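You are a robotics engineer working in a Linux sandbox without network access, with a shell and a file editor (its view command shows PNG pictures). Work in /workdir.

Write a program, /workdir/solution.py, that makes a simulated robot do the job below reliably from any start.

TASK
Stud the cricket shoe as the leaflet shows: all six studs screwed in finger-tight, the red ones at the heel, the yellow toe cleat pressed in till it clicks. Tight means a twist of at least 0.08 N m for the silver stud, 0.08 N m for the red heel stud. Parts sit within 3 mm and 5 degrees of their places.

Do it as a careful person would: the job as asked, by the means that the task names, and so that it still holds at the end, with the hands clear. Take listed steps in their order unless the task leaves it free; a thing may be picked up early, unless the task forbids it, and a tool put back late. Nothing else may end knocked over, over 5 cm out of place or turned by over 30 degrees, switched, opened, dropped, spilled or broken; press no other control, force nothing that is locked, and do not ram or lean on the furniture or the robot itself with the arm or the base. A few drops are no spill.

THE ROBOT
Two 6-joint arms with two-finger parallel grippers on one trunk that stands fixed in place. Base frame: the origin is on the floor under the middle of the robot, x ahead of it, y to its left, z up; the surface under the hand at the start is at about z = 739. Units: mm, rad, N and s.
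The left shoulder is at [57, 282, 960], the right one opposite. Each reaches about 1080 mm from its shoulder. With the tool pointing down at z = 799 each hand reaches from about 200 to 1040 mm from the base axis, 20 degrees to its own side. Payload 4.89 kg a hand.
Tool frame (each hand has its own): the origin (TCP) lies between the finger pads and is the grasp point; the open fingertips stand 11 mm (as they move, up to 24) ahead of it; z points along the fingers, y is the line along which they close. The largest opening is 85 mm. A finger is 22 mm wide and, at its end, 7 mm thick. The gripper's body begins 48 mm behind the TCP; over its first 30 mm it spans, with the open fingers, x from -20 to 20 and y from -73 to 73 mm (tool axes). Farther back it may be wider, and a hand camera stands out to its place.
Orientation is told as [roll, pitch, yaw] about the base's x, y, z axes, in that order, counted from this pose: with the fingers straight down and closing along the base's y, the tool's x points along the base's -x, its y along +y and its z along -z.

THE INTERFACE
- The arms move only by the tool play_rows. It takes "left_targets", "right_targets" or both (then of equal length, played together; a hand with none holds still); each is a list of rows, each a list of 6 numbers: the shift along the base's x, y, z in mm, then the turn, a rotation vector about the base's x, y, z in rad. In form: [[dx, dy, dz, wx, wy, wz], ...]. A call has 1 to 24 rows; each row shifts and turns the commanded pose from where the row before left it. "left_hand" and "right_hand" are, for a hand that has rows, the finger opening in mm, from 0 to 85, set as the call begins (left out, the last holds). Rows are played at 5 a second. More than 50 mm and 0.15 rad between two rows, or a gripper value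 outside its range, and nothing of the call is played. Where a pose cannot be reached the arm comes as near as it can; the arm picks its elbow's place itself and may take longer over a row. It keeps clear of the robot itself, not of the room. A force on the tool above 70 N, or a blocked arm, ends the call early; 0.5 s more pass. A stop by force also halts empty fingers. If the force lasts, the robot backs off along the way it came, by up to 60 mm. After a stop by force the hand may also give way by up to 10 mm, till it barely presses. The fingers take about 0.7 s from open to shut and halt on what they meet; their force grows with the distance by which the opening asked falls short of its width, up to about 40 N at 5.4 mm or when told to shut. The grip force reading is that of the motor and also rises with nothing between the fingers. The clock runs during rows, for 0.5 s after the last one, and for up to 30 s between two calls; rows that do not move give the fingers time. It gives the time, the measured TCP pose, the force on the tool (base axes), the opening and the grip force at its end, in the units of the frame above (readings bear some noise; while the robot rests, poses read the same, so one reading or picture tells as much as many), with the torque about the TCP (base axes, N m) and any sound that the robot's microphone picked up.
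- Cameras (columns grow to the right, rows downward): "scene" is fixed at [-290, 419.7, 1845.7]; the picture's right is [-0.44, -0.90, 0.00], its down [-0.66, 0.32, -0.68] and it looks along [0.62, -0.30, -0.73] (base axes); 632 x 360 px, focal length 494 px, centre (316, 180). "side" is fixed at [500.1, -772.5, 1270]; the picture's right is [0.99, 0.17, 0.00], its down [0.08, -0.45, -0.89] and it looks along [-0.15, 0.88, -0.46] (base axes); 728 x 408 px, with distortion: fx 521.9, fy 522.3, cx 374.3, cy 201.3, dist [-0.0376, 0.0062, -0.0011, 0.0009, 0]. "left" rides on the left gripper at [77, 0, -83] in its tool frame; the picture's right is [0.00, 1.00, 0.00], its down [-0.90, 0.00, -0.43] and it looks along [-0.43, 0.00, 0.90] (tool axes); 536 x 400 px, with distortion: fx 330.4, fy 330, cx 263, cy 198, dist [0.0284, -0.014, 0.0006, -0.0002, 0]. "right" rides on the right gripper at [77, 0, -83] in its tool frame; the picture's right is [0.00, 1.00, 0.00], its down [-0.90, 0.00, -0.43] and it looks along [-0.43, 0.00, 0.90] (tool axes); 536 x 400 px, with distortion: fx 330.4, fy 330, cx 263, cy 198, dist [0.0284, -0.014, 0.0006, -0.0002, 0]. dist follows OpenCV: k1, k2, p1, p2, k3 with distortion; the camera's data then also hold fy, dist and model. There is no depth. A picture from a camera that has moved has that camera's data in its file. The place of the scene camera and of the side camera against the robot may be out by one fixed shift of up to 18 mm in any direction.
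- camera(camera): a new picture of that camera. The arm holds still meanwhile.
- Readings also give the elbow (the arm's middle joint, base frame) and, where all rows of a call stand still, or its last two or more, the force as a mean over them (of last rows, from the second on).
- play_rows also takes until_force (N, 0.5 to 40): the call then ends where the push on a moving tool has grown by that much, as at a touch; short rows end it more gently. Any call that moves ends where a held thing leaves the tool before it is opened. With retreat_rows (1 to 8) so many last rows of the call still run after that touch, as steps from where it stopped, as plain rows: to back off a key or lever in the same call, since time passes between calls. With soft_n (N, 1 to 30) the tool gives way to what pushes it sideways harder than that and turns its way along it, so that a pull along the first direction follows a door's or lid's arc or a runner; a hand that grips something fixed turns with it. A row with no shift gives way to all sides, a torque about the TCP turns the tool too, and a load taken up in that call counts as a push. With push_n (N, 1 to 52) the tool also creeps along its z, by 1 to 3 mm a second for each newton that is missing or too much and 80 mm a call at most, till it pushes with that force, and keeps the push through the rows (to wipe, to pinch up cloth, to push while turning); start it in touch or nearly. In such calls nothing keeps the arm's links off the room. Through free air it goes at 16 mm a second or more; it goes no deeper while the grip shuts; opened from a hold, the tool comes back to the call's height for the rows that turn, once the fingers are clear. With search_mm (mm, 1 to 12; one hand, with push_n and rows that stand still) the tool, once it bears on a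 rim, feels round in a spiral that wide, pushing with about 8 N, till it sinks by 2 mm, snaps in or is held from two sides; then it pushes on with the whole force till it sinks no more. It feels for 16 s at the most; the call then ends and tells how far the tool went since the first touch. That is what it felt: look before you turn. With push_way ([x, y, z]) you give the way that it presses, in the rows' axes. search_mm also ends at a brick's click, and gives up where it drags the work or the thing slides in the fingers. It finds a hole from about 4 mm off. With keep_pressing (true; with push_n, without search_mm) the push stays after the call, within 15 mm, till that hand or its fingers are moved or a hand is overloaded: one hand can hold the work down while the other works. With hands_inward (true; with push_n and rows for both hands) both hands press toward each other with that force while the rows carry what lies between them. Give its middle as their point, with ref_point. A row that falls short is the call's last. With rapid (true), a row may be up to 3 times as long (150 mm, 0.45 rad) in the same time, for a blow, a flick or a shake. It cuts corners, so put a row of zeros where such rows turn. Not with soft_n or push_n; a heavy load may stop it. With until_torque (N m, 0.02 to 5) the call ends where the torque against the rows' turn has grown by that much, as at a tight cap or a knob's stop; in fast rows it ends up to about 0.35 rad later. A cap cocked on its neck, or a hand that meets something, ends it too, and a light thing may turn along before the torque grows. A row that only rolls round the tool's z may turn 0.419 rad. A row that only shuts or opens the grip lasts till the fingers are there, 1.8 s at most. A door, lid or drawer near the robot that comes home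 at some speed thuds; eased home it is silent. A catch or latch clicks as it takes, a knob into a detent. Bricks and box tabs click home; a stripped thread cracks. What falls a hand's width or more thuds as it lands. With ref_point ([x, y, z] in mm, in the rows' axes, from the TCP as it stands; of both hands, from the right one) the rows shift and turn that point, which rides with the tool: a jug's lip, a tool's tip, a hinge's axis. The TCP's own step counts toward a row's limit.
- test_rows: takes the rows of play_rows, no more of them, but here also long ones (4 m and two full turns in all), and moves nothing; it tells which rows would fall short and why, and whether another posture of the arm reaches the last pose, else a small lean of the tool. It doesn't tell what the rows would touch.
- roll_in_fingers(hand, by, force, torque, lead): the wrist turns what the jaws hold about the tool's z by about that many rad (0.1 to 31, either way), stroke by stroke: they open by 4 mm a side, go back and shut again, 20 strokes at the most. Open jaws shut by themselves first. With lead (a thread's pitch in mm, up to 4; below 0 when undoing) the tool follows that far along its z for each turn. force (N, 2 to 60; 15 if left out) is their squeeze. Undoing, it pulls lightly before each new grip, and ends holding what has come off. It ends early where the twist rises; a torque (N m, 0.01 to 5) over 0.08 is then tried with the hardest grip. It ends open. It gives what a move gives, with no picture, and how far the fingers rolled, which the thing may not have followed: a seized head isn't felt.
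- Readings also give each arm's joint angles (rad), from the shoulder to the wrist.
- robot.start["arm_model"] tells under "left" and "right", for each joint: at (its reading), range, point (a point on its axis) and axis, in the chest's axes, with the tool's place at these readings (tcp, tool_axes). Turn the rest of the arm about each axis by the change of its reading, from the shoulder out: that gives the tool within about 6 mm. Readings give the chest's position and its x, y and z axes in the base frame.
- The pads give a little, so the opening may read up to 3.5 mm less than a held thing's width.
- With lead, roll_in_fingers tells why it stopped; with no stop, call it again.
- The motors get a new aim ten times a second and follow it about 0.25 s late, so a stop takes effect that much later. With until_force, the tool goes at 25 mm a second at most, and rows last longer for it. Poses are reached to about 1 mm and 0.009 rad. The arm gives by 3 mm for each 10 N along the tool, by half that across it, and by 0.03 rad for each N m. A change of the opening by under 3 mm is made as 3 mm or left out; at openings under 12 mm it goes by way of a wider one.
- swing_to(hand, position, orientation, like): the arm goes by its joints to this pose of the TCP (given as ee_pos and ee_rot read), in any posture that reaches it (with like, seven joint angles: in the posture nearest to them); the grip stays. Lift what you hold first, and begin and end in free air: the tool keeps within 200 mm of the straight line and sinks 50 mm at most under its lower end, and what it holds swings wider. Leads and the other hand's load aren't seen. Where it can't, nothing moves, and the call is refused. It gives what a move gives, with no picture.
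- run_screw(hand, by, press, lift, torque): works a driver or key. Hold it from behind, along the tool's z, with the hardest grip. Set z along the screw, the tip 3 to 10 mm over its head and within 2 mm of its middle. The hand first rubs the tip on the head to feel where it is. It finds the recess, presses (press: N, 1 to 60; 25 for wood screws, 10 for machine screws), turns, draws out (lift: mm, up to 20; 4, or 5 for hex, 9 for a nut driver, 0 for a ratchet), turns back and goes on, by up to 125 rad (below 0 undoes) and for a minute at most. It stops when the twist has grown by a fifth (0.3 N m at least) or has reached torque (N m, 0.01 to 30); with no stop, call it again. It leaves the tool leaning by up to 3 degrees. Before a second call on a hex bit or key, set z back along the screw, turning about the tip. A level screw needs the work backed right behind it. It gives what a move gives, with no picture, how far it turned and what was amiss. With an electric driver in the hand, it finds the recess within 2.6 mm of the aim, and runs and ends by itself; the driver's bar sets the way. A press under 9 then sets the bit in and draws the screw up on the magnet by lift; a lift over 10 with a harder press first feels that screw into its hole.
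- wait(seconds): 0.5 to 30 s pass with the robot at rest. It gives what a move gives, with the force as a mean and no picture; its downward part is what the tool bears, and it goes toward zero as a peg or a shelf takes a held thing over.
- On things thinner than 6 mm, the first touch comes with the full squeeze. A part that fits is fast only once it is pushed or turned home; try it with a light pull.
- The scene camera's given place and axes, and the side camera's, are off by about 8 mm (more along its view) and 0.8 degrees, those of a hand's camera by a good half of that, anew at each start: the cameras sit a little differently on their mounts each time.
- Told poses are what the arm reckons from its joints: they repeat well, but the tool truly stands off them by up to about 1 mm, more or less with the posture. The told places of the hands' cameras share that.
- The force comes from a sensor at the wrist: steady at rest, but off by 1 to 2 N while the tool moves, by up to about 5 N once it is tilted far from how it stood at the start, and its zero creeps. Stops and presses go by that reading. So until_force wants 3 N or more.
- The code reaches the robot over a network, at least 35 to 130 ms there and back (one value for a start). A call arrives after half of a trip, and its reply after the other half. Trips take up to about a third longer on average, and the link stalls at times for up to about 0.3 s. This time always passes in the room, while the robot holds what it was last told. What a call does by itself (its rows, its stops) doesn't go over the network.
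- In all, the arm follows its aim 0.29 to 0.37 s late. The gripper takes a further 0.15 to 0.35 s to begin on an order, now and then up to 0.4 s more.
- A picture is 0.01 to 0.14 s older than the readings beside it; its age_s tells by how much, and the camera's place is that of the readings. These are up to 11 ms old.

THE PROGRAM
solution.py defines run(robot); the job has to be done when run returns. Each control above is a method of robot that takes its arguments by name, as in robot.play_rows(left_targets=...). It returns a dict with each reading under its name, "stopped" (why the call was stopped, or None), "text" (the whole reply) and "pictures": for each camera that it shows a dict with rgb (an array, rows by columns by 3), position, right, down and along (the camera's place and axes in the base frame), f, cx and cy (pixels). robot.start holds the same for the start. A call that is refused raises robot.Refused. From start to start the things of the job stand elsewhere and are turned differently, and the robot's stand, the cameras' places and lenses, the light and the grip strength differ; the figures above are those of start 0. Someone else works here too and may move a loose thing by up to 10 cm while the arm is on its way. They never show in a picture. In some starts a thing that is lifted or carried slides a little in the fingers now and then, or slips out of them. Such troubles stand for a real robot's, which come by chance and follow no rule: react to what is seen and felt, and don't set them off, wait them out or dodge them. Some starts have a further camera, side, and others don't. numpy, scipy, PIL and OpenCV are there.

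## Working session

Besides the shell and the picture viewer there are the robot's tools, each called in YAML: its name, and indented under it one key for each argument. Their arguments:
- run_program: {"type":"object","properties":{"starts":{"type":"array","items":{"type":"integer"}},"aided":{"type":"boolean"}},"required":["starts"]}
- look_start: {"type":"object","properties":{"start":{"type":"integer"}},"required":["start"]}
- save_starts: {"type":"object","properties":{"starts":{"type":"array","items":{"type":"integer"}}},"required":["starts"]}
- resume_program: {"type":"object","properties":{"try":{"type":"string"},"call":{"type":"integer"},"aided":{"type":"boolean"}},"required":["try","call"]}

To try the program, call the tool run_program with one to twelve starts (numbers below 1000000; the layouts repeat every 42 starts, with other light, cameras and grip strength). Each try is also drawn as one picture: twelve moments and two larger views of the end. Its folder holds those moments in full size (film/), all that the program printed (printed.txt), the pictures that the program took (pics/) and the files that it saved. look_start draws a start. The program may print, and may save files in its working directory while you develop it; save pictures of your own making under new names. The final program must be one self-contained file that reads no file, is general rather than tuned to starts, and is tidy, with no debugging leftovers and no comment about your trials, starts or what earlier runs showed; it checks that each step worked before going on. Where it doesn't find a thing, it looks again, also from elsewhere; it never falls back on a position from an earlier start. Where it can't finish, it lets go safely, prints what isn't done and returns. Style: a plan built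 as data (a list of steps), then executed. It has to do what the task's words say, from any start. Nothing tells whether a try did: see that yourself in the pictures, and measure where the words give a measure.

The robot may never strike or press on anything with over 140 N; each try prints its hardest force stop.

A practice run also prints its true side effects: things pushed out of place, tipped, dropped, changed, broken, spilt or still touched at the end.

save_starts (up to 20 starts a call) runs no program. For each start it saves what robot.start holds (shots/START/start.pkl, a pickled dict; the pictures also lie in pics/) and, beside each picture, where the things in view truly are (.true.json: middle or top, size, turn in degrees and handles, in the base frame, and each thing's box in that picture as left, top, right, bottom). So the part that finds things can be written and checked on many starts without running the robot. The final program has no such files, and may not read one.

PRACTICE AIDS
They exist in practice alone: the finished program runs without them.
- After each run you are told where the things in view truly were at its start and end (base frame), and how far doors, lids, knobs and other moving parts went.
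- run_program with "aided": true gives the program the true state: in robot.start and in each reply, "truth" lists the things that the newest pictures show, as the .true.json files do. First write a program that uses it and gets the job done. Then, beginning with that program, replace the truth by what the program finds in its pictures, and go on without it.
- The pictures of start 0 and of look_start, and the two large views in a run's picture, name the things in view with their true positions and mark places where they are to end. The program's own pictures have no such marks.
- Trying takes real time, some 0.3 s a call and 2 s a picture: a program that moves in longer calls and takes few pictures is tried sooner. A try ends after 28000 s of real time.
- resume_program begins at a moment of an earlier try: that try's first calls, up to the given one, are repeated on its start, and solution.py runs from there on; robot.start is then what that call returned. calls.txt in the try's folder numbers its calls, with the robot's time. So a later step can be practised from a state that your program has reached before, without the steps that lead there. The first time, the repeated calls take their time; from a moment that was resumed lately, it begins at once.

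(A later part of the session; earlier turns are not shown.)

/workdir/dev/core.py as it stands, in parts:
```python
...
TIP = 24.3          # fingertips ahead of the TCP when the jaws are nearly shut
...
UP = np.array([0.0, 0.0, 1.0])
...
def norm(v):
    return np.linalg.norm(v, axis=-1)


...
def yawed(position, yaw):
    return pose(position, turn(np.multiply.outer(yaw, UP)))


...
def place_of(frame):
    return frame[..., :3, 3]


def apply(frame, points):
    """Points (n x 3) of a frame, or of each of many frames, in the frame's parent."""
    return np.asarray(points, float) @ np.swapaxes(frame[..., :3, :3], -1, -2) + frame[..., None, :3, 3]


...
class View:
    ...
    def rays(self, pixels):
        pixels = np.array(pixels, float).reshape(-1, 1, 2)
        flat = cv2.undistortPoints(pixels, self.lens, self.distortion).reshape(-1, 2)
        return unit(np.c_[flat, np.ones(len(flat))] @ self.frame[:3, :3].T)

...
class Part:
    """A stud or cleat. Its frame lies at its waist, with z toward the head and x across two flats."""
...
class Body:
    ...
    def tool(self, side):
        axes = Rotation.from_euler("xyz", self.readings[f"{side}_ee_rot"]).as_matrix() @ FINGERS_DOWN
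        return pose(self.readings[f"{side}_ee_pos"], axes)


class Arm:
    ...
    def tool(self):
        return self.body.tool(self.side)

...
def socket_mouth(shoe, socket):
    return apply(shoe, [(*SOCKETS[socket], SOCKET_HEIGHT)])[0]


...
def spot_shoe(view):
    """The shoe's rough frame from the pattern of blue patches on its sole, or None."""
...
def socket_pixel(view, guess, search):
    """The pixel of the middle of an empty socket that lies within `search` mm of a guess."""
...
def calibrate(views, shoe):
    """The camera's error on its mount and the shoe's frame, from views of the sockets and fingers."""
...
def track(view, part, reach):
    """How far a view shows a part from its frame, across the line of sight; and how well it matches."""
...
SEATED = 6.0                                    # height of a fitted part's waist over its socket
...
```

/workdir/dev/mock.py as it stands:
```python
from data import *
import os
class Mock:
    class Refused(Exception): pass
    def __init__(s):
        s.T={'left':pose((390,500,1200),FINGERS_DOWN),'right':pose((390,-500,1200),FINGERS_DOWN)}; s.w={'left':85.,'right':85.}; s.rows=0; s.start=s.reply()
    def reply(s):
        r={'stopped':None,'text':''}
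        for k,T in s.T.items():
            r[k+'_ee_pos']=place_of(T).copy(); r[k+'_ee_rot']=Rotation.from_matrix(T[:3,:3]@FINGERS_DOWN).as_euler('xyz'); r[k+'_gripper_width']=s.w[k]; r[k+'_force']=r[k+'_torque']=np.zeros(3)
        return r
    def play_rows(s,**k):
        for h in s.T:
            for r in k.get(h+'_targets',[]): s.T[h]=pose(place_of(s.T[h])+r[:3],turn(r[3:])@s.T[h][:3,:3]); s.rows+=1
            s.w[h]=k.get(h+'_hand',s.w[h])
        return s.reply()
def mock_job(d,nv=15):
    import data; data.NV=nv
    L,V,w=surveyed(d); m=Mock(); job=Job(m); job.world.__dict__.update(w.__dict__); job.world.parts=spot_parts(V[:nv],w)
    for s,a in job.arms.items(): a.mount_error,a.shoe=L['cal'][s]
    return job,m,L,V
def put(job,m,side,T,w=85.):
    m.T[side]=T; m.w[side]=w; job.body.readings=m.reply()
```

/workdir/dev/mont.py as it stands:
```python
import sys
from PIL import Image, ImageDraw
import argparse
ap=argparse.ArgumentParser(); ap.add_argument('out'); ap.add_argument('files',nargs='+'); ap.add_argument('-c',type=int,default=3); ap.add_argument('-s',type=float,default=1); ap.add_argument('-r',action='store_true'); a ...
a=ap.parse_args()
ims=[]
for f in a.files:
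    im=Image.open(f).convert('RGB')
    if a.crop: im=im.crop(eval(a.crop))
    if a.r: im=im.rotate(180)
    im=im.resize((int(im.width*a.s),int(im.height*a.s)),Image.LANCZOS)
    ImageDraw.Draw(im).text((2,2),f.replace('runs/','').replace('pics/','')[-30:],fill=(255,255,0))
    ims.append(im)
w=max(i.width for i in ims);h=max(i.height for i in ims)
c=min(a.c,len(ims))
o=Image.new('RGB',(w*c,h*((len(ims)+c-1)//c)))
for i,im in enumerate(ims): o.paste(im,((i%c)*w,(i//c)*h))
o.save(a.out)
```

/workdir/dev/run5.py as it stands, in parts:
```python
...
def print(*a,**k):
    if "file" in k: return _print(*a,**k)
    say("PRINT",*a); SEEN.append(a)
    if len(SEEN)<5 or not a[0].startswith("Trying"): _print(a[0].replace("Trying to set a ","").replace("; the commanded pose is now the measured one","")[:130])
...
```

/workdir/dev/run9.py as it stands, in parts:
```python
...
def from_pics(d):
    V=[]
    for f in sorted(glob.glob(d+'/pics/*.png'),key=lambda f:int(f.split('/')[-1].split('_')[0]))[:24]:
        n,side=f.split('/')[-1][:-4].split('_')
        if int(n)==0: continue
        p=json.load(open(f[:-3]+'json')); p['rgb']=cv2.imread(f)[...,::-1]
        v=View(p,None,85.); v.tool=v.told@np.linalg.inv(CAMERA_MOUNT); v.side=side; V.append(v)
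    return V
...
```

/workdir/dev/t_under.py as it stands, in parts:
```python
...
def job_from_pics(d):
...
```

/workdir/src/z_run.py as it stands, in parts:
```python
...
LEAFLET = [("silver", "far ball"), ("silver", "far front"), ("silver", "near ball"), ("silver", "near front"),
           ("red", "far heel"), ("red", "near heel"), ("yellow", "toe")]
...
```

run_program:
  starts: [784766,166307,854807,221468,694233,401641,710899,830852,886122,750650,491301,648715]

```text
start 784766: the program ran to its end; ended at 1915 s after 866 calls; force stops 0; side effects: none; picture: runs/046_start784766/film.png
truly, at the start (base frame, mm): silver stud middle [353.0, 152.0, 758.0], turned 2.0 degrees; silver stud middle [462.0, -84.0, 758.0], turned 61.0 degrees; silver stud middle [447.0, -164.0, 758.0], turned 122.0 degrees; silver stud middle [449.0, -245.0, 758.0], turned 56.0 degrees; red heel stud middle [417.0, 54.0, 756.0], turned -89.0 degrees; red heel stud middle [402.0, -179.0, 756.0], turned -117.0 degrees; yellow toe cleat middle [445.0, 0.0, 755.0], turned 136.0 degrees; long air duct middle [559.0, 340.0, 808.0], turned -81.0 degrees; short air duct middle [566.0, 270.0, 781.0], turned -81.0 degrees; orange nozzle middle [396.0, 251.0, 792.0], turned -86.0 degrees; orange nozzle middle [432.0, 331.0, 792.0], turned -86.0 degrees; dark side brush middle [616.0, -394.0, 764.0], turned -84.0 degrees; black riser middle [492.0, -372.0, 769.0], turned -80.0 degrees; stud leaflet middle [788.0, 51.0, 881.0], turned -93.0 degrees; short stud block middle [374.0, 57.0, 757.0], turned -84.0 degrees; long stud block middle [355.0, -148.0, 757.0], turned -72.0 degrees
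truly, at the end (base frame, mm): silver stud middle [566.0, -118.0, 924.0], turned 22.0 degrees; silver stud middle [505.0, -76.0, 924.0], turned -156.0 degrees; silver stud middle [565.0, -69.0, 924.0], turned -95.0 degrees; silver stud middle [512.0, -124.0, 924.0], turned -39.0 degrees; red heel stud middle [544.0, 46.0, 927.0], turned 94.0 degrees; red heel stud middle [499.0, 41.0, 927.0], turned 33.0 degrees; yellow toe cleat middle [543.0, -163.0, 924.0], turned -118.0 degrees; boot warmer base middle [485.0, 502.0, 776.0], turned -84.0 degrees; flat tread brush middle [428.0, -520.0, 768.0], turned -86.0 degrees; charcoal filter middle [314.0, 544.0, 773.0], turned -80.0 degrees; orange nozzle middle [432.0, 331.0, 792.0], turned -86.0 degrees
Trying to set a silver stud in the far ball socket: no silver part is where one was seen.
Trying to set a silver stud in the near front socket: the left hand was stopped: stopped in row 6 (left hand): the held thing left the tool; the commanded pose is now the measured one.
Trying to set a silver stud in the near front socket: the silver part does not sit straight in the fingers.
Trying to set a red stud in the near heel socket: the left hand was stopped: stopped in row 6 (left hand): the held thing left the tool; the commanded pose is now the measured one.
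The shoe is studded.

start 166307: the program ran to its end; ended at 1444 s after 632 calls; force stops 0; side effects: none; picture: runs/046_start166307/film.png
truly, at the start (base frame, mm): silver stud middle [283.0, 287.0, 758.0], turned 31.0 degrees; silver stud middle [300.0, 110.0, 758.0], turned 55.0 degrees; silver stud middle [292.0, -5.0, 758.0], turned -31.0 degrees; silver stud middle [303.0, -104.0, 758.0], turned -78.0 degrees; red heel stud middle [302.0, 214.0, 756.0], turned 7.0 degrees; red heel stud middle [421.0, -59.0, 756.0], turned 68.0 degrees; yellow toe cleat middle [270.0, 156.0, 756.0], turned 173.0 degrees; long air duct middle [550.0, 443.0, 809.0], turned -85.0 degrees; orange nozzle middle [423.0, 444.0, 792.0], turned -90.0 degrees; boot warmer base middle [488.0, 611.0, 776.0], turned -88.0 degrees; boot warmer leaflet middle [742.0, 621.0, 881.0], turned -88.0 degrees; long stud block middle [355.0, -55.0, 757.0], turned -88.0 degrees; short air duct middle [553.0, 373.0, 781.0], turned -85.0 degrees; stud leaflet middle [763.0, -21.0, 881.0], turned -90.0 degrees; short stud block middle [346.0, 175.0, 757.0], turned -88.0 degrees; orange nozzle middle [381.0, 367.0, 792.0], turned -90.0 degrees
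truly, at the end (base frame, mm): silver stud middle [528.0, 35.0, 925.0], turned 78.0 degrees; silver stud middle [471.0, -15.0, 925.0], turned -32.0 degrees; silver stud middle [525.0, -13.0, 925.0], turned 150.0 degrees; silver stud middle [467.0, 33.0, 925.0], turned 32.0 degrees; red heel stud middle [469.0, 150.0, 927.0], turned 162.0 degrees; red heel stud middle [515.0, 152.0, 927.0], turned -15.0 degrees; yellow toe cleat middle [270.0, 156.0, 756.0], turned 173.0 degrees; orange nozzle middle [423.0, 444.0, 792.0], turned -90.0 degrees; orange nozzle middle [381.0, 367.0, 792.0], turned -90.0 degrees; long air duct middle [550.0, 443.0, 809.0], turned -85.0 degrees; flat tread brush middle [360.0, -405.0, 768.0], turned -90.0 degrees; filter hood middle [326.0, 544.0, 759.0], turned -88.0 degrees; boot warmer base middle [488.0, 611.0, 776.0], turned -88.0 degrees
Trying to set a silver stud in the far front socket: the left hand was stopped: stopped in row 24 (left hand): the held thing left the tool; the commanded pose is now the measured one.
Trying to inspect the near heel stud: the red part is not seen in its place.
Trying to inspect the near heel stud: the red part is not seen in its place.
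Not done: inspect the near heel stud; set a yellow cleat in the toe socket; press home the toe cleat; inspect the toe cleat

start 854807: the program ran to its end; ended at 1358 s after 628 calls; force stops 0; side effects: none; picture: runs/046_start854807/film.png
truly, at the start (base frame, mm): silver stud middle [304.0, 189.0, 744.0], turned 46.0 degrees; silver stud middle [327.0, -27.0, 743.0], turned -76.0 degrees; silver stud middle [385.0, -78.0, 757.0], turned -100.0 degrees; silver stud middle [304.0, -211.0, 744.0], turned -83.0 degrees; red heel stud middle [286.0, 132.0, 742.0], turned -98.0 degrees; red heel stud middle [310.0, -136.0, 742.0], turned -96.0 degrees; yellow toe cleat middle [429.0, 89.0, 742.0], turned -1.0 degrees; orange nozzle middle [416.0, 295.0, 778.0], turned -93.0 degrees; orange nozzle middle [463.0, 369.0, 778.0], turned -93.0 degrees; long air duct middle [589.0, 361.0, 795.0], turned -88.0 degrees; short air duct middle [588.0, 291.0, 767.0], turned -88.0 degrees; short stud block middle [369.0, 105.0, 743.0], turned -91.0 degrees; stud leaflet middle [727.0, -37.0, 867.0], turned -103.0 degrees; filter hood middle [372.0, 475.0, 745.0], turned -91.0 degrees; boot warmer base middle [538.0, 532.0, 762.0], turned -91.0 degrees
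truly, at the end (base frame, mm): silver stud middle [535.0, -93.0, 911.0], turned -160.0 degrees; silver stud middle [480.0, -44.0, 911.0], turned -34.0 degrees; silver stud middle [481.0, -92.0, 911.0], turned -39.0 degrees; silver stud middle [541.0, -45.0, 911.0], turned 88.0 degrees; red heel stud middle [536.0, 72.0, 913.0], turned -83.0 degrees; red heel stud middle [490.0, 73.0, 913.0], turned -86.0 degrees; yellow toe cleat middle [506.0, -136.0, 910.0], turned 42.0 degrees; orange nozzle middle [463.0, 369.0, 778.0], turned -93.0 degrees; flat tread brush middle [345.0, -474.0, 754.0], turned -93.0 degrees
Trying to set a red stud in the near heel socket: no red part is where one was seen.
The shoe is studded.

start 221468: the program ran to its end; ended at 1660 s after 735 calls; force stops 0; side effects: none; picture: runs/046_start221468/film.png
truly, at the start (base frame, mm): silver stud middle [407.0, 180.0, 743.0], turned 173.0 degrees; silver stud middle [448.0, -20.0, 743.0], turned 6.0 degrees; silver stud middle [305.0, -94.0, 743.0], turned 75.0 degrees; silver stud middle [406.0, -229.0, 743.0], turned 37.0 degrees; red heel stud middle [316.0, 96.0, 741.0], turned 117.0 degrees; red heel stud middle [420.0, -115.0, 741.0], turned 80.0 degrees; yellow toe cleat middle [404.0, 56.0, 740.0], turned 169.0 degrees; black riser middle [466.0, -312.0, 754.0], turned -81.0 degrees; long stud block middle [378.0, -109.0, 742.0], turned -85.0 degrees; dark side brush middle [589.0, -336.0, 749.0], turned -85.0 degrees; stud leaflet middle [770.0, 74.0, 866.0], turned -67.0 degrees; long air duct middle [548.0, 398.0, 793.0], turned -82.0 degrees; orange nozzle middle [383.0, 314.0, 777.0], turned -87.0 degrees; short air duct middle [554.0,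 329.0, 766.0], turned -82.0 degrees; orange clamp knob middle [378.0, -330.0, 741.0], turned -85.0 degrees; orange nozzle middle [421.0, 392.0, 777.0], turned -87.0 degrees
truly, at the end (base frame, mm): silver stud middle [485.0, -16.0, 909.0], turned -30.0 degrees; silver stud middle [491.0, -64.0, 909.0], turned 143.0 degrees; silver stud middle [546.0, -11.0, 909.0], turned 150.0 degrees; silver stud middle [545.0, -59.0, 909.0], turned -153.0 degrees; red heel stud middle [527.0, 105.0, 912.0], turned 97.0 degrees; red heel stud middle [481.0, 101.0, 912.0], turned -143.0 degrees; yellow toe cleat middle [521.0, -104.0, 909.0], turned 135.0 degrees; orange nozzle middle [421.0, 392.0, 777.0], turned -87.0 degrees; flat tread brush middle [399.0, -458.0, 753.0], turned -87.0 degrees
Trying to set a silver stud in the far ball socket: no silver part is where one was seen.
Trying to set a red stud in the far heel socket: the right hand was stopped: stopped in row 21 (right hand): the held thing left the tool; the commanded pose is now the measured one.
The shoe is studded.

start 694233: the program ran to its end; ended at 1410 s after 737 calls; force stops 0; side effects: none; picture: runs/046_start694233/film.png
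truly, at the start (base frame, mm): silver stud middle [747.0, 137.0, 742.0], turned -10.0 degrees; silver stud middle [809.0, -95.0, 742.0], turned 148.0 degrees; silver stud middle [731.0, -139.0, 754.0], turned -71.0 degrees; silver stud middle [774.0, -290.0, 742.0], turned -81.0 degrees; red heel stud middle [721.0, 36.0, 757.0], turned -58.0 degrees; red heel stud middle [653.0, -221.0, 740.0], turned 111.0 degrees; yellow toe cleat middle [709.0, -6.0, 739.0], turned -162.0 degrees; orange nozzle middle [728.0, 249.0, 776.0], turned -85.0 degrees; orange nozzle middle [764.0, 329.0, 776.0], turned -85.0 degrees; filter hood middle [659.0, 422.0, 742.0], turned -83.0 degrees; long air duct middle [890.0, 339.0, 792.0], turned -80.0 degrees; charcoal filter middle [644.0, 541.0, 757.0], turned -79.0 degrees; short stud block middle [721.0, 36.0, 741.0], turned -58.0 degrees; short air duct middle [899.0, 269.0, 765.0], turned -80.0 degrees; long stud block middle [738.0, -160.0, 741.0], turned -71.0 degrees; boot warmer base middle [815.0, 501.0, 760.0], turned -83.0 degrees
truly, at the end (base frame, mm): silver stud middle [900.0, -70.0, 908.0], turned 112.0 degrees; silver stud middle [848.0, -125.0, 908.0], turned -47.0 degrees; silver stud middle [840.0, -77.0, 908.0], turned 136.0 degrees; silver stud middle [901.0, -118.0, 908.0], turned 50.0 degrees; red heel stud middle [833.0, 40.0, 911.0], turned 162.0 degrees; red heel stud middle [878.0, 45.0, 911.0], turned -93.0 degrees; yellow toe cleat middle [879.0, -164.0, 908.0], turned 16.0 degrees
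The shoe is studded.

start 401641: the program ran to its end; ended at 1320 s after 668 calls; force stops 0; side effects: none; picture: runs/046_start401641/film.png
truly, at the start (base frame, mm): silver stud middle [630.0, 95.0, 744.0], turned 21.0 degrees; silver stud middle [704.0, -20.0, 744.0], turned -144.0 degrees; silver stud middle [621.0, -107.0, 744.0], turned -163.0 degrees; silver stud middle [695.0, -269.0, 744.0], turned 13.0 degrees; red heel stud middle [644.0, 62.0, 742.0], turned 85.0 degrees; red heel stud middle [740.0, -190.0, 742.0], turned -157.0 degrees; yellow toe cleat middle [780.0, 14.0, 742.0], turned 113.0 degrees; orange nozzle middle [765.0, 265.0, 778.0], turned -97.0 degrees; black riser middle [731.0, -365.0, 756.0], turned -91.0 degrees; orange nozzle middle [817.0, 335.0, 778.0], turned -97.0 degrees; orange clamp knob middle [641.0, -367.0, 743.0], turned -95.0 degrees; filter hood middle [734.0, 448.0, 745.0], turned -95.0 degrees; flat tread brush middle [638.0, -497.0, 754.0], turned -97.0 degrees; long stud block middle [681.0, -150.0, 743.0], turned -95.0 degrees; dark side brush middle [847.0, -412.0, 750.0], turned -95.0 degrees; long air duct middle [942.0, 317.0, 795.0], turned -92.0 degrees
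truly, at the end (base frame, mm): silver stud middle [801.0, -126.0, 911.0], turned -108.0 degrees; silver stud middle [855.0, -131.0, 911.0], turned -49.0 degrees; silver stud middle [865.0, -84.0, 911.0], turned 13.0 degrees; silver stud middle [804.0, -78.0, 911.0], turned 114.0 degrees; red heel stud middle [822.0, 38.0, 913.0], turned -78.0 degrees; red heel stud middle [868.0, 33.0, 913.0], turned -173.0 degrees; yellow toe cleat middle [823.0, -171.0, 910.0], turned -156.0 degrees
The shoe is studded.

start 710899: the program ran to its end; ended at 1460 s after 686 calls; force stops 0; side effects: none; picture: runs/046_start710899/film.png
truly, at the start (base frame, mm): silver stud middle [702.0, 115.0, 741.0], turned -41.0 degrees; silver stud middle [685.0, -95.0, 741.0], turned 21.0 degrees; silver stud middle [694.0, -159.0, 741.0], turned 121.0 degrees; silver stud middle [551.0, -240.0, 741.0], turned -58.0 degrees; red heel stud middle [711.0, -7.0, 740.0], turned -164.0 degrees; red heel stud middle [658.0, -234.0, 739.0], turned -77.0 degrees; yellow toe cleat middle [705.0, -42.0, 738.0], turned 163.0 degrees; orange nozzle middle [733.0, 311.0, 775.0], turned -95.0 degrees; orange nozzle middle [684.0, 239.0, 775.0], turned -95.0 degrees; long air duct middle [860.0, 299.0, 791.0], turned -90.0 degrees; filter hood middle [646.0, 421.0, 741.0], turned -93.0 degrees; short air duct middle [856.0, 229.0, 764.0], turned -90.0 degrees; boot warmer base middle [814.0, 471.0, 759.0], turned -93.0 degrees; charcoal filter middle [653.0, 541.0, 756.0], turned -89.0 degrees; short stud block middle [630.0, 51.0, 740.0], turned -93.0 degrees
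truly, at the end (base frame, mm): silver stud middle [790.0, -153.0, 907.0], turned 130.0 degrees; silver stud middle [736.0, -150.0, 907.0], turned 53.0 degrees; silver stud middle [798.0, -106.0, 907.0], turned 152.0 degrees; silver stud middle [737.0, -102.0, 907.0], turned 93.0 degrees; red heel stud middle [751.0, 14.0, 910.0], turned -80.0 degrees; red heel stud middle [796.0, 12.0, 910.0], turned -140.0 degrees; yellow toe cleat middle [760.0, -195.0, 907.0], turned -138.0 degrees
The shoe is studded.

start 830852: the program ran to its end; ended at 1402 s after 648 calls; force stops 0; side effects: none; picture: runs/046_start830852/film.png
truly, at the start (base frame, mm): silver stud middle [720.0, 142.0, 747.0], turned -96.0 degrees; silver stud middle [648.0, -51.0, 747.0], turned 149.0 degrees; silver stud middle [708.0, -124.0, 746.0], turned -90.0 degrees; silver stud middle [619.0, -255.0, 746.0], turned 100.0 degrees; red heel stud middle [741.0, 99.0, 745.0], turned -119.0 degrees; red heel stud middle [750.0, -159.0, 745.0], turned -175.0 degrees; yellow toe cleat middle [733.0, 1.0, 745.0], turned 141.0 degrees; orange nozzle middle [692.0, 268.0, 781.0], turned -87.0 degrees; short stud block middle [666.0, 74.0, 746.0], turned -85.0 degrees; long stud block middle [665.0, -170.0, 746.0], turned -70.0 degrees; orange nozzle middle [730.0, 346.0, 781.0], turned -87.0 degrees
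truly, at the end (base frame, mm): silver stud middle [854.0, -105.0, 914.0], turned 72.0 degrees; silver stud middle [800.0, -110.0, 914.0], turned 13.0 degrees; silver stud middle [794.0, -62.0, 914.0], turned -65.0 degrees; silver stud middle [855.0, -57.0, 914.0], turned 14.0 degrees; red heel stud middle [790.0, 55.0, 916.0], turned -135.0 degrees; red heel stud middle [836.0, 59.0, 916.0], turned -146.0 degrees; yellow toe cleat middle [830.0, -150.0, 913.0], turned -16.0 degrees
Trying to set a red stud in the near heel socket: the red part is not seen in front of the fingers.
Trying to set a red stud in the near heel socket: no red part is where one was seen.
The shoe is studded.

start 886122: the program ran to its end; ended at 1390 s after 622 calls; force stops 0; side effects: none; picture: runs/046_start886122/film.png
truly, at the start (base frame, mm): silver stud middle [339.0, 219.0, 751.0], turned -167.0 degrees; silver stud middle [296.0, -16.0, 751.0], turned 48.0 degrees; silver stud middle [413.0, -98.0, 751.0], turned 24.0 degrees; silver stud middle [311.0, -238.0, 751.0], turned 85.0 degrees; red heel stud middle [304.0, 110.0, 749.0], turned 29.0 degrees; red heel stud middle [420.0, -168.0, 749.0], turned -124.0 degrees; yellow toe cleat middle [425.0, 88.0, 749.0], turned 51.0 degrees; long air duct middle [557.0, 361.0, 802.0], turned -87.0 degrees; orange nozzle middle [430.0, 366.0, 785.0], turned -92.0 degrees; short air duct middle [557.0, 291.0, 774.0], turned -87.0 degrees; stud leaflet middle [778.0, -67.0, 874.0], turned -81.0 degrees; orange nozzle middle [385.0, 291.0, 785.0], turned -92.0 degrees; boot warmer base middle [501.0, 531.0, 769.0], turned -90.0 degrees; boot warmer leaflet middle [755.0, 531.0, 874.0], turned -90.0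 degrees; dark side brush middle [534.0, -374.0, 757.0], turned -90.0 degrees; black riser middle [413.0, -340.0, 763.0], turned -86.0 degrees
truly, at the end (base frame, mm): silver stud middle [514.0, -94.0, 918.0], turned -38.0 degrees; silver stud middle [458.0, -46.0, 918.0], turned -157.0 degrees; silver stud middle [519.0, -46.0, 918.0], turned 147.0 degrees; silver stud middle [460.0, -94.0, 918.0], turned -40.0 degrees; red heel stud middle [464.0, 71.0, 920.0], turned -22.0 degrees; red heel stud middle [510.0, 71.0, 920.0], turned -146.0 degrees; yellow toe cleat middle [486.0, -137.0, 917.0], turned 117.0 degrees; orange nozzle middle [430.0, 366.0, 785.0], turned -92.0 degrees; flat tread brush middle [334.0, -480.0, 761.0], turned -92.0 degrees; boot warmer base middle [501.0, 531.0, 769.0], turned -90.0 degrees; charcoal filter middle [336.0, 590.0, 766.0], turned -86.0 degrees
The shoe is studded.

start 750650: the program ran to its end; ended at 1236 s after 574 calls; force stops 0; side effects: none; picture: runs/046_start750650/film.png
truly, at the start (base frame, mm): silver stud middle [564.0, 173.0, 757.0], turned -179.0 degrees; silver stud middle [667.0, -30.0, 757.0], turned -124.0 degrees; silver stud middle [664.0, -157.0, 755.0], turned 70.0 degrees; silver stud middle [552.0, -192.0, 757.0], turned 128.0 degrees; red heel stud middle [585.0, 116.0, 755.0], turned -101.0 degrees; red heel stud middle [561.0, -157.0, 755.0], turned 169.0 degrees; yellow toe cleat middle [580.0, 85.0, 754.0], turned 120.0 degrees; long stud block middle [627.0, -143.0, 756.0], turned -108.0 degrees; orange clamp knob middle [566.0, -347.0, 755.0], turned -96.0 degrees; black riser middle [656.0, -347.0, 768.0], turned -92.0 degrees; flat tread brush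 middle [561.0, -478.0, 767.0], turned -98.0 degrees
truly, at the end (base frame, mm): silver stud middle [794.0, -68.0, 923.0], turned 75.0 degrees; silver stud middle [784.0, -115.0, 923.0], turned 12.0 degrees; silver stud middle [730.0, -109.0, 923.0], turned -31.0 degrees; silver stud middle [734.0, -61.0, 923.0], turned 152.0 degrees; red heel stud middle [754.0, 54.0, 926.0], turned -78.0 degrees; red heel stud middle [799.0, 49.0, 926.0], turned -17.0 degrees; yellow toe cleat middle [751.0, -155.0, 923.0], turned 173.0 degrees
Trying to set a silver stud in the near front socket: the silver part is not seen in front of the fingers.
The shoe is studded.

start 491301: the program ran to its end; ended at 1289 s after 610 calls; force stops 0; side effects: none; picture: runs/046_start491301/film.png
truly, at the start (base frame, mm): silver stud middle [447.0, 134.0, 755.0], turned -1.0 degrees; silver stud middle [434.0, -29.0, 754.0], turned 111.0 degrees; silver stud middle [330.0, -126.0, 754.0], turned 102.0 degrees; silver stud middle [389.0, -287.0, 755.0], turned 118.0 degrees; red heel stud middle [377.0, 30.0, 753.0], turned -41.0 degrees; red heel stud middle [467.0, -166.0, 753.0], turned -173.0 degrees; yellow toe cleat middle [384.0, -24.0, 753.0], turned 77.0 degrees; orange nozzle middle [428.0, 280.0, 790.0], turned -88.0 degrees; long air duct middle [594.0, 363.0, 806.0], turned -83.0 degrees; orange nozzle middle [467.0, 359.0, 790.0], turned -88.0 degrees; short air duct middle [600.0, 293.0, 779.0], turned -83.0 degrees; black riser middle [504.0, -346.0, 767.0], turned -82.0 degrees; long stud block middle [401.0, -159.0, 755.0], turned -85.0 degrees; dark side brush middle [627.0, -372.0, 762.0], turned -86.0 degrees; short stud block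 middle [352.0, 87.0, 755.0], turned -106.0 degrees
truly, at the end (base frame, mm): silver stud middle [587.0, -46.0, 922.0], turned 89.0 degrees; silver stud middle [532.0, -98.0, 922.0], turned 145.0 degrees; silver stud middle [586.0, -94.0, 922.0], turned -95.0 degrees; silver stud middle [526.0, -51.0, 922.0], turned -33.0 degrees; red heel stud middle [524.0, 67.0, 924.0], turned -85.0 degrees; red heel stud middle [570.0, 70.0, 924.0], turned 37.0 degrees; yellow toe cleat middle [561.0, -139.0, 921.0], turned -85.0 degrees; charcoal filter middle [357.0, 575.0, 771.0], turned -82.0 degrees; flat tread brush middle [436.0, -492.0, 766.0], turned -88.0 degrees; orange nozzle middle [467.0, 359.0, 790.0], turned -88.0 degrees; filter hood middle [366.0, 455.0, 756.0], turned -86.0 degrees; boot warmer base middle [526.0, 528.0, 774.0], turned -86.0 degrees
The shoe is studded.

start 648715: the program ran to its end; ended at 1570 s after 752 calls; force stops 0; side effects: none; picture: runs/046_start648715/film.png
truly, at the start (base frame, mm): silver stud middle [775.0, 75.0, 743.0], turned -24.0 degrees; silver stud middle [609.0, -128.0, 743.0], turned 159.0 degrees; silver stud middle [718.0, -194.0, 743.0], turned 121.0 degrees; silver stud middle [609.0, -260.0, 743.0], turned -131.0 degrees; red heel stud middle [619.0, 20.0, 741.0], turned -178.0 degrees; red heel stud middle [693.0, -245.0, 741.0], turned 143.0 degrees; yellow toe cleat middle [751.0, -24.0, 741.0], turned 58.0 degrees; orange nozzle middle [737.0, 254.0, 777.0], turned -97.0 degrees; short stud block middle [677.0, 70.0, 742.0], turned -114.0 degrees; orange nozzle middle [788.0, 325.0, 777.0], turned -97.0 degrees; long stud block middle [657.0, -161.0, 742.0], turned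 -95.0 degrees
truly, at the end (base frame, mm): silver stud middle [776.0, -136.0, 910.0], turned -108.0 degrees; silver stud middle [830.0, -141.0, 910.0], turned -50.0 degrees; silver stud middle [839.0, -94.0, 910.0], turned -68.0 degrees; silver stud middle [779.0, -88.0, 910.0], turned 15.0 degrees; red heel stud middle [796.0, 28.0, 912.0], turned 160.0 degrees; red heel stud middle [842.0, 24.0, 912.0], turned -2.0 degrees; yellow toe cleat middle [798.0, -181.0, 909.0], turned 127.0 degrees
Trying to set a silver stud in the near front socket: the silver part is not seen in front of the fingers.
Trying to set a silver stud in the near front socket: no silver part is where one was seen.
Trying to set a silver stud in the near front socket: no silver part is where one was seen.
The shoe is studded.
```

```bash
cd /workdir; P=runs/046_start166307/pics; L=($(ls $P/*.png | sed 's/.*\///' | sort -n | tail -14)); echo ${L[@]}; python dev/mont.py /tmp/m.png $P/${L[0]} $P/${L[2]} $P/${L[4]} $P/${L[6]} $P/${L[9]} $P/${L[11]} -c 3 -s 0.8
cat > dev/t_insp.py <<'EOF'
from t_under import *
job,m,V=job_from_pics('/workdir/runs/046_start166307'); w=job.world
print({s:place_of(a.shoe) for s,a in job.arms.items()})
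for v in V[-14:]:
    a=job.arms[v.side]; out=[]
    for yaw in np.radians(range(0,60,10)):
        p=Part('red',yawed(socket_mouth(a.shoe,'near heel')+UP*SEATED,yaw)); s,mt=track(v,p,5.0); out.append('%.2f/%.1f'%(mt,norm(s)))
    print(v.n,v.side,round(norm(place_of(v.frame)-p.centre)),*out,s)
EOF
python dev/t_insp.py
```

```text
665_right.png 667_right.png 669_right.png 671_right.png 673_right.png 676_right.png 678_right.png 679_right.png 681_right.png 683_right.png 685_right.png 687_right.png 689_right.png 691_right.png
{'left': array([496.61,  40.76, 748.37]), 'right': array([496.4 ,  41.69, 747.31])}
665 right 171 0.48/2.0 0.46/2.1 0.48/2.1 0.49/1.9 0.54/2.0 0.53/2.0 [ 1.59 -1.01 -0.63]
667 right 179 0.58/1.8 0.58/1.7 0.58/1.5 0.60/1.7 0.61/1.8 0.59/1.8 [ 1.46 -1.1   0.07]
669 right 176 0.49/1.9 0.47/2.1 0.47/2.0 0.52/1.9 0.54/1.9 0.52/1.8 [ 1.57 -0.53 -0.6 ]
671 right 177 0.58/2.4 0.57/2.6 0.57/2.3 0.57/2.3 0.59/2.3 0.59/2.3 [ 2.23 -0.48 -0.22]
673 right 177 0.51/2.1 0.50/1.9 0.49/2.0 0.53/2.1 0.56/2.2 0.53/2.2 [ 2.04 -0.63  0.66]
676 right 178 0.58/1.8 0.58/1.7 0.59/1.7 0.60/1.7 0.62/1.8 0.59/1.9 [ 1.5  -1.2   0.08]
678 right 175 0.51/2.0 0.49/2.0 0.50/1.9 0.52/1.9 0.56/2.0 0.55/1.9 [ 1.49 -0.78 -0.81]
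679 right 175 0.51/1.9 0.49/1.8 0.49/1.8 0.52/1.9 0.55/1.9 0.54/1.9 [ 1.49 -0.78 -0.81]
681 right 178 0.60/1.9 0.59/2.2 0.59/2.0 0.60/2.0 0.62/2.0 0.61/2.1 [ 1.84 -0.99 -0.19]
683 right 178 0.51/1.8 0.50/1.9 0.51/2.0 0.52/1.9 0.57/2.0 0.54/2.0 [ 1.28 -1.38  0.54]
685 right 178 0.58/2.0 0.59/1.8 0.59/1.9 0.60/1.9 0.61/2.0 0.59/2.0 [ 1.47 -1.33  0.07]
687 right 176 0.51/1.6 0.49/1.5 0.49/1.6 0.51/1.6 0.55/1.6 0.54/1.6 [ 1.28 -0.59 -0.67]
689 right 177 0.58/1.9 0.56/1.9 0.56/1.8 0.59/1.8 0.61/1.9 0.60/2.0 [ 1.55 -1.27 -0.19]
691 right 178 0.50/2.0 0.50/1.9 0.50/1.9 0.53/2.0 0.55/2.0 0.54/2.1 [ 1.18 -1.58  0.77]
```

View /tmp/m.png

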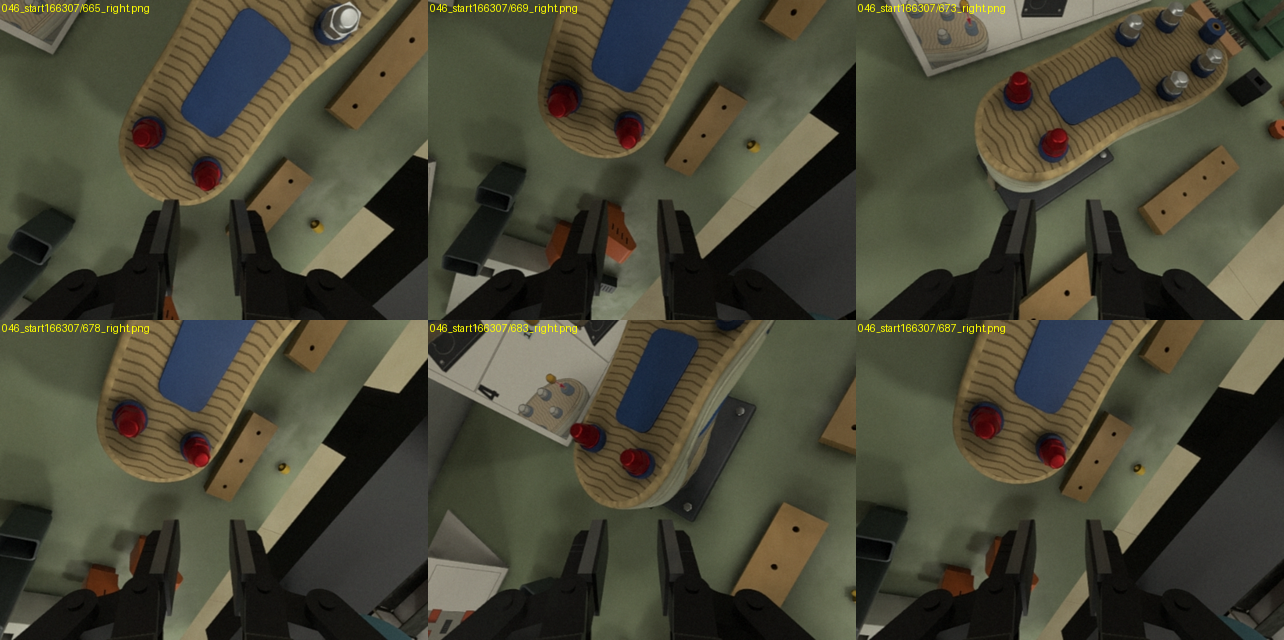

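```bash
cd /workdir && cat src/c_shoe.py
```

```text
# ---------------------------------------------------------------- finding the shoe

def socket_mouth(shoe, socket):
    return apply(shoe, [(*SOCKETS[socket], SOCKET_HEIGHT)])[0]


def blueness(view):
    rgb = cv2.GaussianBlur(view.rgb, (0, 0), 0.7)
    return rgb[..., 2] - rgb[..., :2].max(axis=2), rgb.sum(axis=2) + 20


def spot_shoe(view):
    """The shoe's rough frame from the pattern of blue patches on its sole, or None."""
    blue, brightness = blueness(view)
    model = np.array([complex(*xy) for xy in (*SOCKETS.values(), SHANK_PATCH)])
    first, second = np.array([(a, b) for a, b in combinations(range(len(model)), 2)
                              if abs(model[a] - model[b]) > 80]).T
    best_score, best = 5.5, None
    for threshold in (0.03, 0.06, 0.1):
        mask = ndimage.binary_fill_holes(ndimage.binary_opening(blue > threshold * brightness))
        _, _, stats, middles = cv2.connectedComponentsWithStats(mask.astype(np.uint8))
        largest = 1 + np.argsort(-stats[1:, cv2.CC_STAT_AREA])[:30]
        if len(largest) < 6:
            continue
        spots = view.on_level(middles[largest], ROUGH_TABLE_Z + SOCKET_HEIGHT - 4) @ (1, 1j, 0)
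        for one, other in permutations(spots, 2):
            scales = (one - other) / (model[first] - model[second])
            for k in np.flatnonzero(np.abs(np.abs(scales) - 1) < 0.08):
                origin = one - scales[k] * model[first[k]]
                misses = np.abs((origin + scales[k] * model)[:, None] - spots).min(axis=1)
                score = np.exp(-(misses / 7) ** 2).sum()
                if score > best_score:
                    best_score = score
                    best = yawed((origin.real, origin.imag, ROUGH_TABLE_Z), np.angle(scales[k]))
    return best


def socket_pixel(view, guess, search):
    """The pixel of the middle of an empty socket that lies within `search` mm of a guess."""
    step = 0.25
    points = guess + square(search + 10, step)
    red, _, blue = np.moveaxis(cv2.GaussianBlur(view.sample(view.rgb, points), (0, 0), 1.5), 2, 0)
    tint = (blue - red) / (blue + red + 20)
    radius = np.hypot(*np.ogrid[-40:41, -40:41]) * step
    ring = np.select([radius < 4.7, radius < 10.5], [-2.0, 1.0]).astype(np.float32)
    row, column = np.unravel_index(cv2.matchTemplate(tint, ring, cv2.TM_CCOEFF).argmax(), np.subtract(tint.shape, 80))
    tint, points = (a[row:row + 81, column:column + 81] for a in (tint, points))
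    rim, hole = tint[(radius > 6.8) & (radius < 7.6)], tint[radius < 3.5]
    contrast = np.median(rim) - np.median(hole)
    if contrast < 0.15 or np.percentile(rim, 2) - np.percentile(hole, 50) < 0.6 * contrast:
        return None
    weight = np.clip((np.median(rim) - tint) / contrast - 0.25, 0, 0.4) * (radius < 7.2)
    return view.project(np.tensordot(weight, points, 2) / weight.sum())


def finger_edge(views, ends):
    """A pixel on an edge of the open fingers, and the direction across that edge."""
    a, b = views[0].project(apply(views[0].tool, ends))
    across, offsets = unit(b - a)[::-1] * (1, -1), np.linspace(-5, 5, 41)
    pixels = np.float32(np.linspace(a, b, 9)[:, None] + np.outer(offsets, across))
    profile = np.mean([cv2.remap(view.rgb, pixels, None, cv2.INTER_LINEAR) for view in views], axis=(0, 1, 3))
    slope = np.abs(np.gradient(profile))
    return (a + b) / 2 + across * np.average(offsets, weights=np.maximum(slope - 0.4 * slope.max(), 1e-6)), across


def calibrate(views, shoe):
    """The camera's error on its mount and the shoe's frame, from views of the sockets and fingers."""
    def adopt(x):
        mount = pose(x[:3], turn(x[3:6]))
        for view in views:
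            view.frame = view.told @ mount
        return mount, shoe @ yawed(x[6:9], x[9])

    def misses(x):
        sockets = apply(adopt(x)[1], SOCKET_POINTS)
        fingers = views[0].project(apply(views[0].tool, FINGER_EDGES.mean(axis=1)))
        return np.r_[np.ravel([view.project(sockets[k]) - pixel for view, k, pixel in seen]),
                     [3 * (expected - pixel) @ across for expected, (pixel, across) in zip(fingers, edges)]]

    x, edges = np.zeros(10), []
    for search in (20, 3, 2):
        sockets = apply(adopt(x)[1], SOCKET_POINTS)
        seen = [(view, k, socket_pixel(view, socket, search)) for view in views for k, socket in enumerate(sockets)]
        seen = [sighting for sighting in seen if sighting[2] is not None]
        if len(seen) < 3 * len(views):
            raise Trouble("too few sockets are seen")
        x = least_squares(lambda x: np.r_[misses(x), x[:3] * 0.05, x[3:6] * 40], x,
                          loss="soft_l1", f_scale=0.4, x_scale="jac").x
        adopt(x)
        edges = [finger_edge(views, ends) for ends in FINGER_EDGES]
    if np.median(np.abs(misses(x))) > 0.6:
        raise Trouble("the views of the sockets do not agree")
    return adopt(x)
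```

```bash
cd /workdir && cat src/g_fasten.py; cat > dev/t_insp2.py <<'EOF'
from t_under import *
from multiprocessing import Pool
cv2.setNumThreads(1)
def one(d):
    V=from_pics(d); shoe=spot_shoe(V[0]); cal={}
    try:
        for side,vs in(('left',V[1:5]),('right',V[8:12])):
            cal[side]=calibrate(vs,shoe); shoe=cal[side][1]
    except Exception as e: return d[-6:],repr(e)
    I={};O={}
    for v in V[15:]:
        v.frame=v.told@cal[v.side][0]; tip=apply(v.tool,[(0,0,TIP)])[0]
        for kind,s in LEAFLET:
            mouth=socket_mouth(cal[v.side][1],s)
            if norm(tip+35*v.tool[:3,2]-mouth-UP*14)<9:
                I[s]=max((track(v,Part(kind,yawed(mouth+UP*SEATED,y)),5.)[::-1] for y in np.radians([0,15,30,45])),key=lambda r:r[0])
            elif norm((tip-mouth)[:2])<22 and 24<tip[2]-mouth[2]<42:
                px=socket_pixel(v,mouth,3); eye=place_of(v.frame)
                O[s]=np.nan if px is None else norm(eye+v.rays(px)[0]*norm(mouth-eye)-mouth)
    return d[-6:],'offer',' '.join('%.1f'%O.get(s,-1) for _,s in LEAFLET),' inspect',' '.join('%.1f'%norm(I[s][1]) if s in I else ' - ' for _,s in LEAFLET),' least match %.2f'%min(r[0] for r in I.values())
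with Pool(2) as p:
    for r in p.map(one,sorted(glob.glob('/workdir/runs/04[0236]_*'))): print(*r)
EOF
time python dev/t_insp2.py
```

```text
# ---------------------------------------------------------------- screwing and pressing

LEAD = 0.8 / (2 * np.pi)    # how far a stud sinks for each rad
THREAD_ANGLE = 12 * np.pi   # a stud is home after about so much
MOST_STROKES = 60
TIGHT = 0.13                # N m: the twist that is asked for, with a margin
SEATING_TWIST = 0.21        # N m: more than the drag of the thread's last stretch
HARDEST_PRESS = 55.0        # N


class Screwing:
    """Turns the held stud, whose stem stands in its socket, clockwise till it is tight."""

    def __init__(self, arm, mouth, span, height):
        self.arm, self.span = arm, span
        self.height = height    # of the tool over the tip of the stem, with the hold as planned
        self.mouth = mouth + (place_of(arm.tool @ arm.load.frame) - mouth) * (0.5, 0.5, 0)
        self.start = pose(np.r_[arm.tool[:2, 3], arm.aim[2, 3]] - self.mouth, arm.aim[:3, :3])
        self.earlier = 0.0      # how far the stud was turned before this stroke

    @property
    def angle(self):
        """How far the hand is turned from the start of its stroke."""
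        return (0.3 - turn_between(self.start, self.arm.aim)[2]) % (2 * np.pi) - 0.3

    @property
    def turned(self):
        return self.earlier + self.angle

    @property
    def quick(self):
        """The turn in a row while the thread runs free; less where a leaning hand swings wide."""
        return 0.4 - 0.4 * norm(self.start[:2, 2])

    def turn(self, by, step, **options):
        angles = self.angle + np.linspace(0, by, int(abs(by) / step) + 2)[1:]
        sunk = LEAD * np.clip(self.earlier + angles, self.turned, THREAD_ANGLE + 2)
        return self.arm.follow(yawed(self.mouth - np.outer(sunk, UP), -angles) @ self.start,
                               rapid=step > ROW_TURN, **options)

    def shut(self):
        if self.arm.grip(0) < EMPTY:
            raise Trouble("the stud is gone from its socket")

    def reach_back(self):
        """Lets go, turns back by whole flats and takes hold again."""
        back = (self.angle + 0.05) // (np.pi / 3) * np.pi / 3
        self.arm.grip(STROKE_OPENING)
        self.turn(-back, self.quick)
        self.earlier += back
        self.shut()

    def mend_hold(self):
        """Takes hold anew, lower down, if the stud has slid toward the fingertips or out of them."""
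        slid = self.arm.tool[2, 3] - (self.mouth[2] + self.height - LEAD * self.turned)
        if slid > 1.5 or not EMPTY < self.arm.opening < STROKE_OPENING - 4:
            self.start[2, 3] = min(self.start[2, 3], self.height)
            self.reach_back()

    def holds(self):
        """Tries with a light pull whether the thread has taken."""
        arm, aim = self.arm, self.arm.aim
        arm.follow([aim] * 2)
        force, height = arm.reading("mean force")[2], arm.tool[2, 3]
        arm.follow([shifted(aim, UP * (height - aim[2, 3] + lift)) for lift in (0, 1, 2, 3, 3, 3, 3)])
        pull, rise = force - arm.reading("mean force")[2], arm.tool[2, 3] - height
        arm.glide(aim, 1.5)
        return pull > 3.5 and rise < 0.8

    def twist(self):
        """Gives the stud a last nudge and lets go; measures the twist that this takes off the wrist."""
        self.turn(0.03, 0.05)
        held = self.arm.feel(self.mouth)
        self.arm.grip(STROKE_OPENING)
        return held - self.arm.feel(self.mouth)

    def begin(self):
        """Starts the thread; where it doesn't take, turns back and bears down a little more."""
        for _ in range(4):
            self.mend_hold()
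            self.turn(min(self.span, 2 * np.pi / 3) - self.angle, 0.12, until_torque=0.2)
            if self.arm.opening > EMPTY:
                if self.holds():
                    return
                self.turn(-self.angle, 0.12)
                self.start[2, 3] -= 0.6
        raise Trouble("the stud's thread did not take")

    def finish(self):
        for _ in range(MOST_STROKES):
            if self.turned > 1.5 * THREAD_ANGLE:
                break
            self.mend_hold()
            if self.angle > self.span - 0.04:
                self.reach_back()
            free = THREAD_ANGLE - 1.0 - self.turned
            by, step = (free, self.quick) if free > 0.1 else (np.inf, 0.04)
            if self.turn(min(self.span - self.angle, by), step, until_torque=0.15):
                if self.twist() > (TIGHT if self.turned > THREAD_ANGLE + 0.15 else SEATING_TWIST):
                    return self.arm.release()
                self.shut()
        raise Trouble("the stud does not get tight")


class Pressing:
    """Presses the held cleat, whose stem stands in its socket, home."""

    def __init__(self, arm, mouth):
        self.arm, self.mouth = arm, mouth
        arm.body.sounds = ""

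    @property
    def clicked(self):
        return any(sound in self.arm.body.sounds for sound in ("snap", "click"))

    def begin(self):
        """Pushes the stem in as far as it goes easily, and lets go."""
        arm, aim = self.arm, self.arm.aim
        arm.glide(shifted(aim, -2 * UP), 1.0)
        sunk = WAIST - (place_of(arm.tool @ arm.load.frame) - self.mouth)[2]
        arm.glide(shifted(aim, UP), 1.0)
        if sunk < 1.5 and not self.clicked:
            raise Trouble("the cleat's stem is not in its socket")
        arm.release()

    def finish(self):
        """Pushes straight down on the cleat with the shut fingertips, harder and harder till it clicks."""
        arm = self.arm
        touch = fingertips_on(self.mouth + UP * (SHAPES["yellow"].pieces[-1, 1] - WAIST + SEATED), arm.aim[:3, :3])
        arm.grip(0)
        arm.travel(backed(touch))
        free = arm.reading("force")
        arm.come_down(touch, beyond=3)
        for _ in range(20):
            push = arm.reading("force") - free
            arm.glide(shifted(arm.aim, push * (0.15, 0.15, 0) - 2.5 * UP), 1.0)
            if self.clicked and push[2] > 8 or push[2] > HARDEST_PRESS - 8:
                break
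        arm.glide(shifted(touch, UP), 2.5)
        arm.withdraw()
        arm.grip(STROKE_OPENING)
        if not self.clicked:
            raise Trouble("the cleat did not click")multiprocessing.pool.RemoteTraceback: 
"""
Traceback (most recent call last):
  File "/workdir/dev/t_insp2.py", line 13, in one
    for kind,s in LEAFLET:
                  ^^^^^^^
NameError: name 'LEAFLET' is not defined
"""

The above exception was the direct cause of the following exception:

Traceback (most recent call last):
  File "/workdir/dev/t_insp2.py", line 22, in <module>
    for r in p.map(one,sorted(glob.glob('/workdir/runs/04[0236]_*'))): print(*r)
             ~~~~~^^^^^^^^^^^^^^^^^^^^^^^^^^^^^^^^^^^^^^^^^^^^^^^^^^^
NameError: name 'LEAFLET' is not defined

real	0m8.674s
user	0m13.038s
sys	0m0.646s
```

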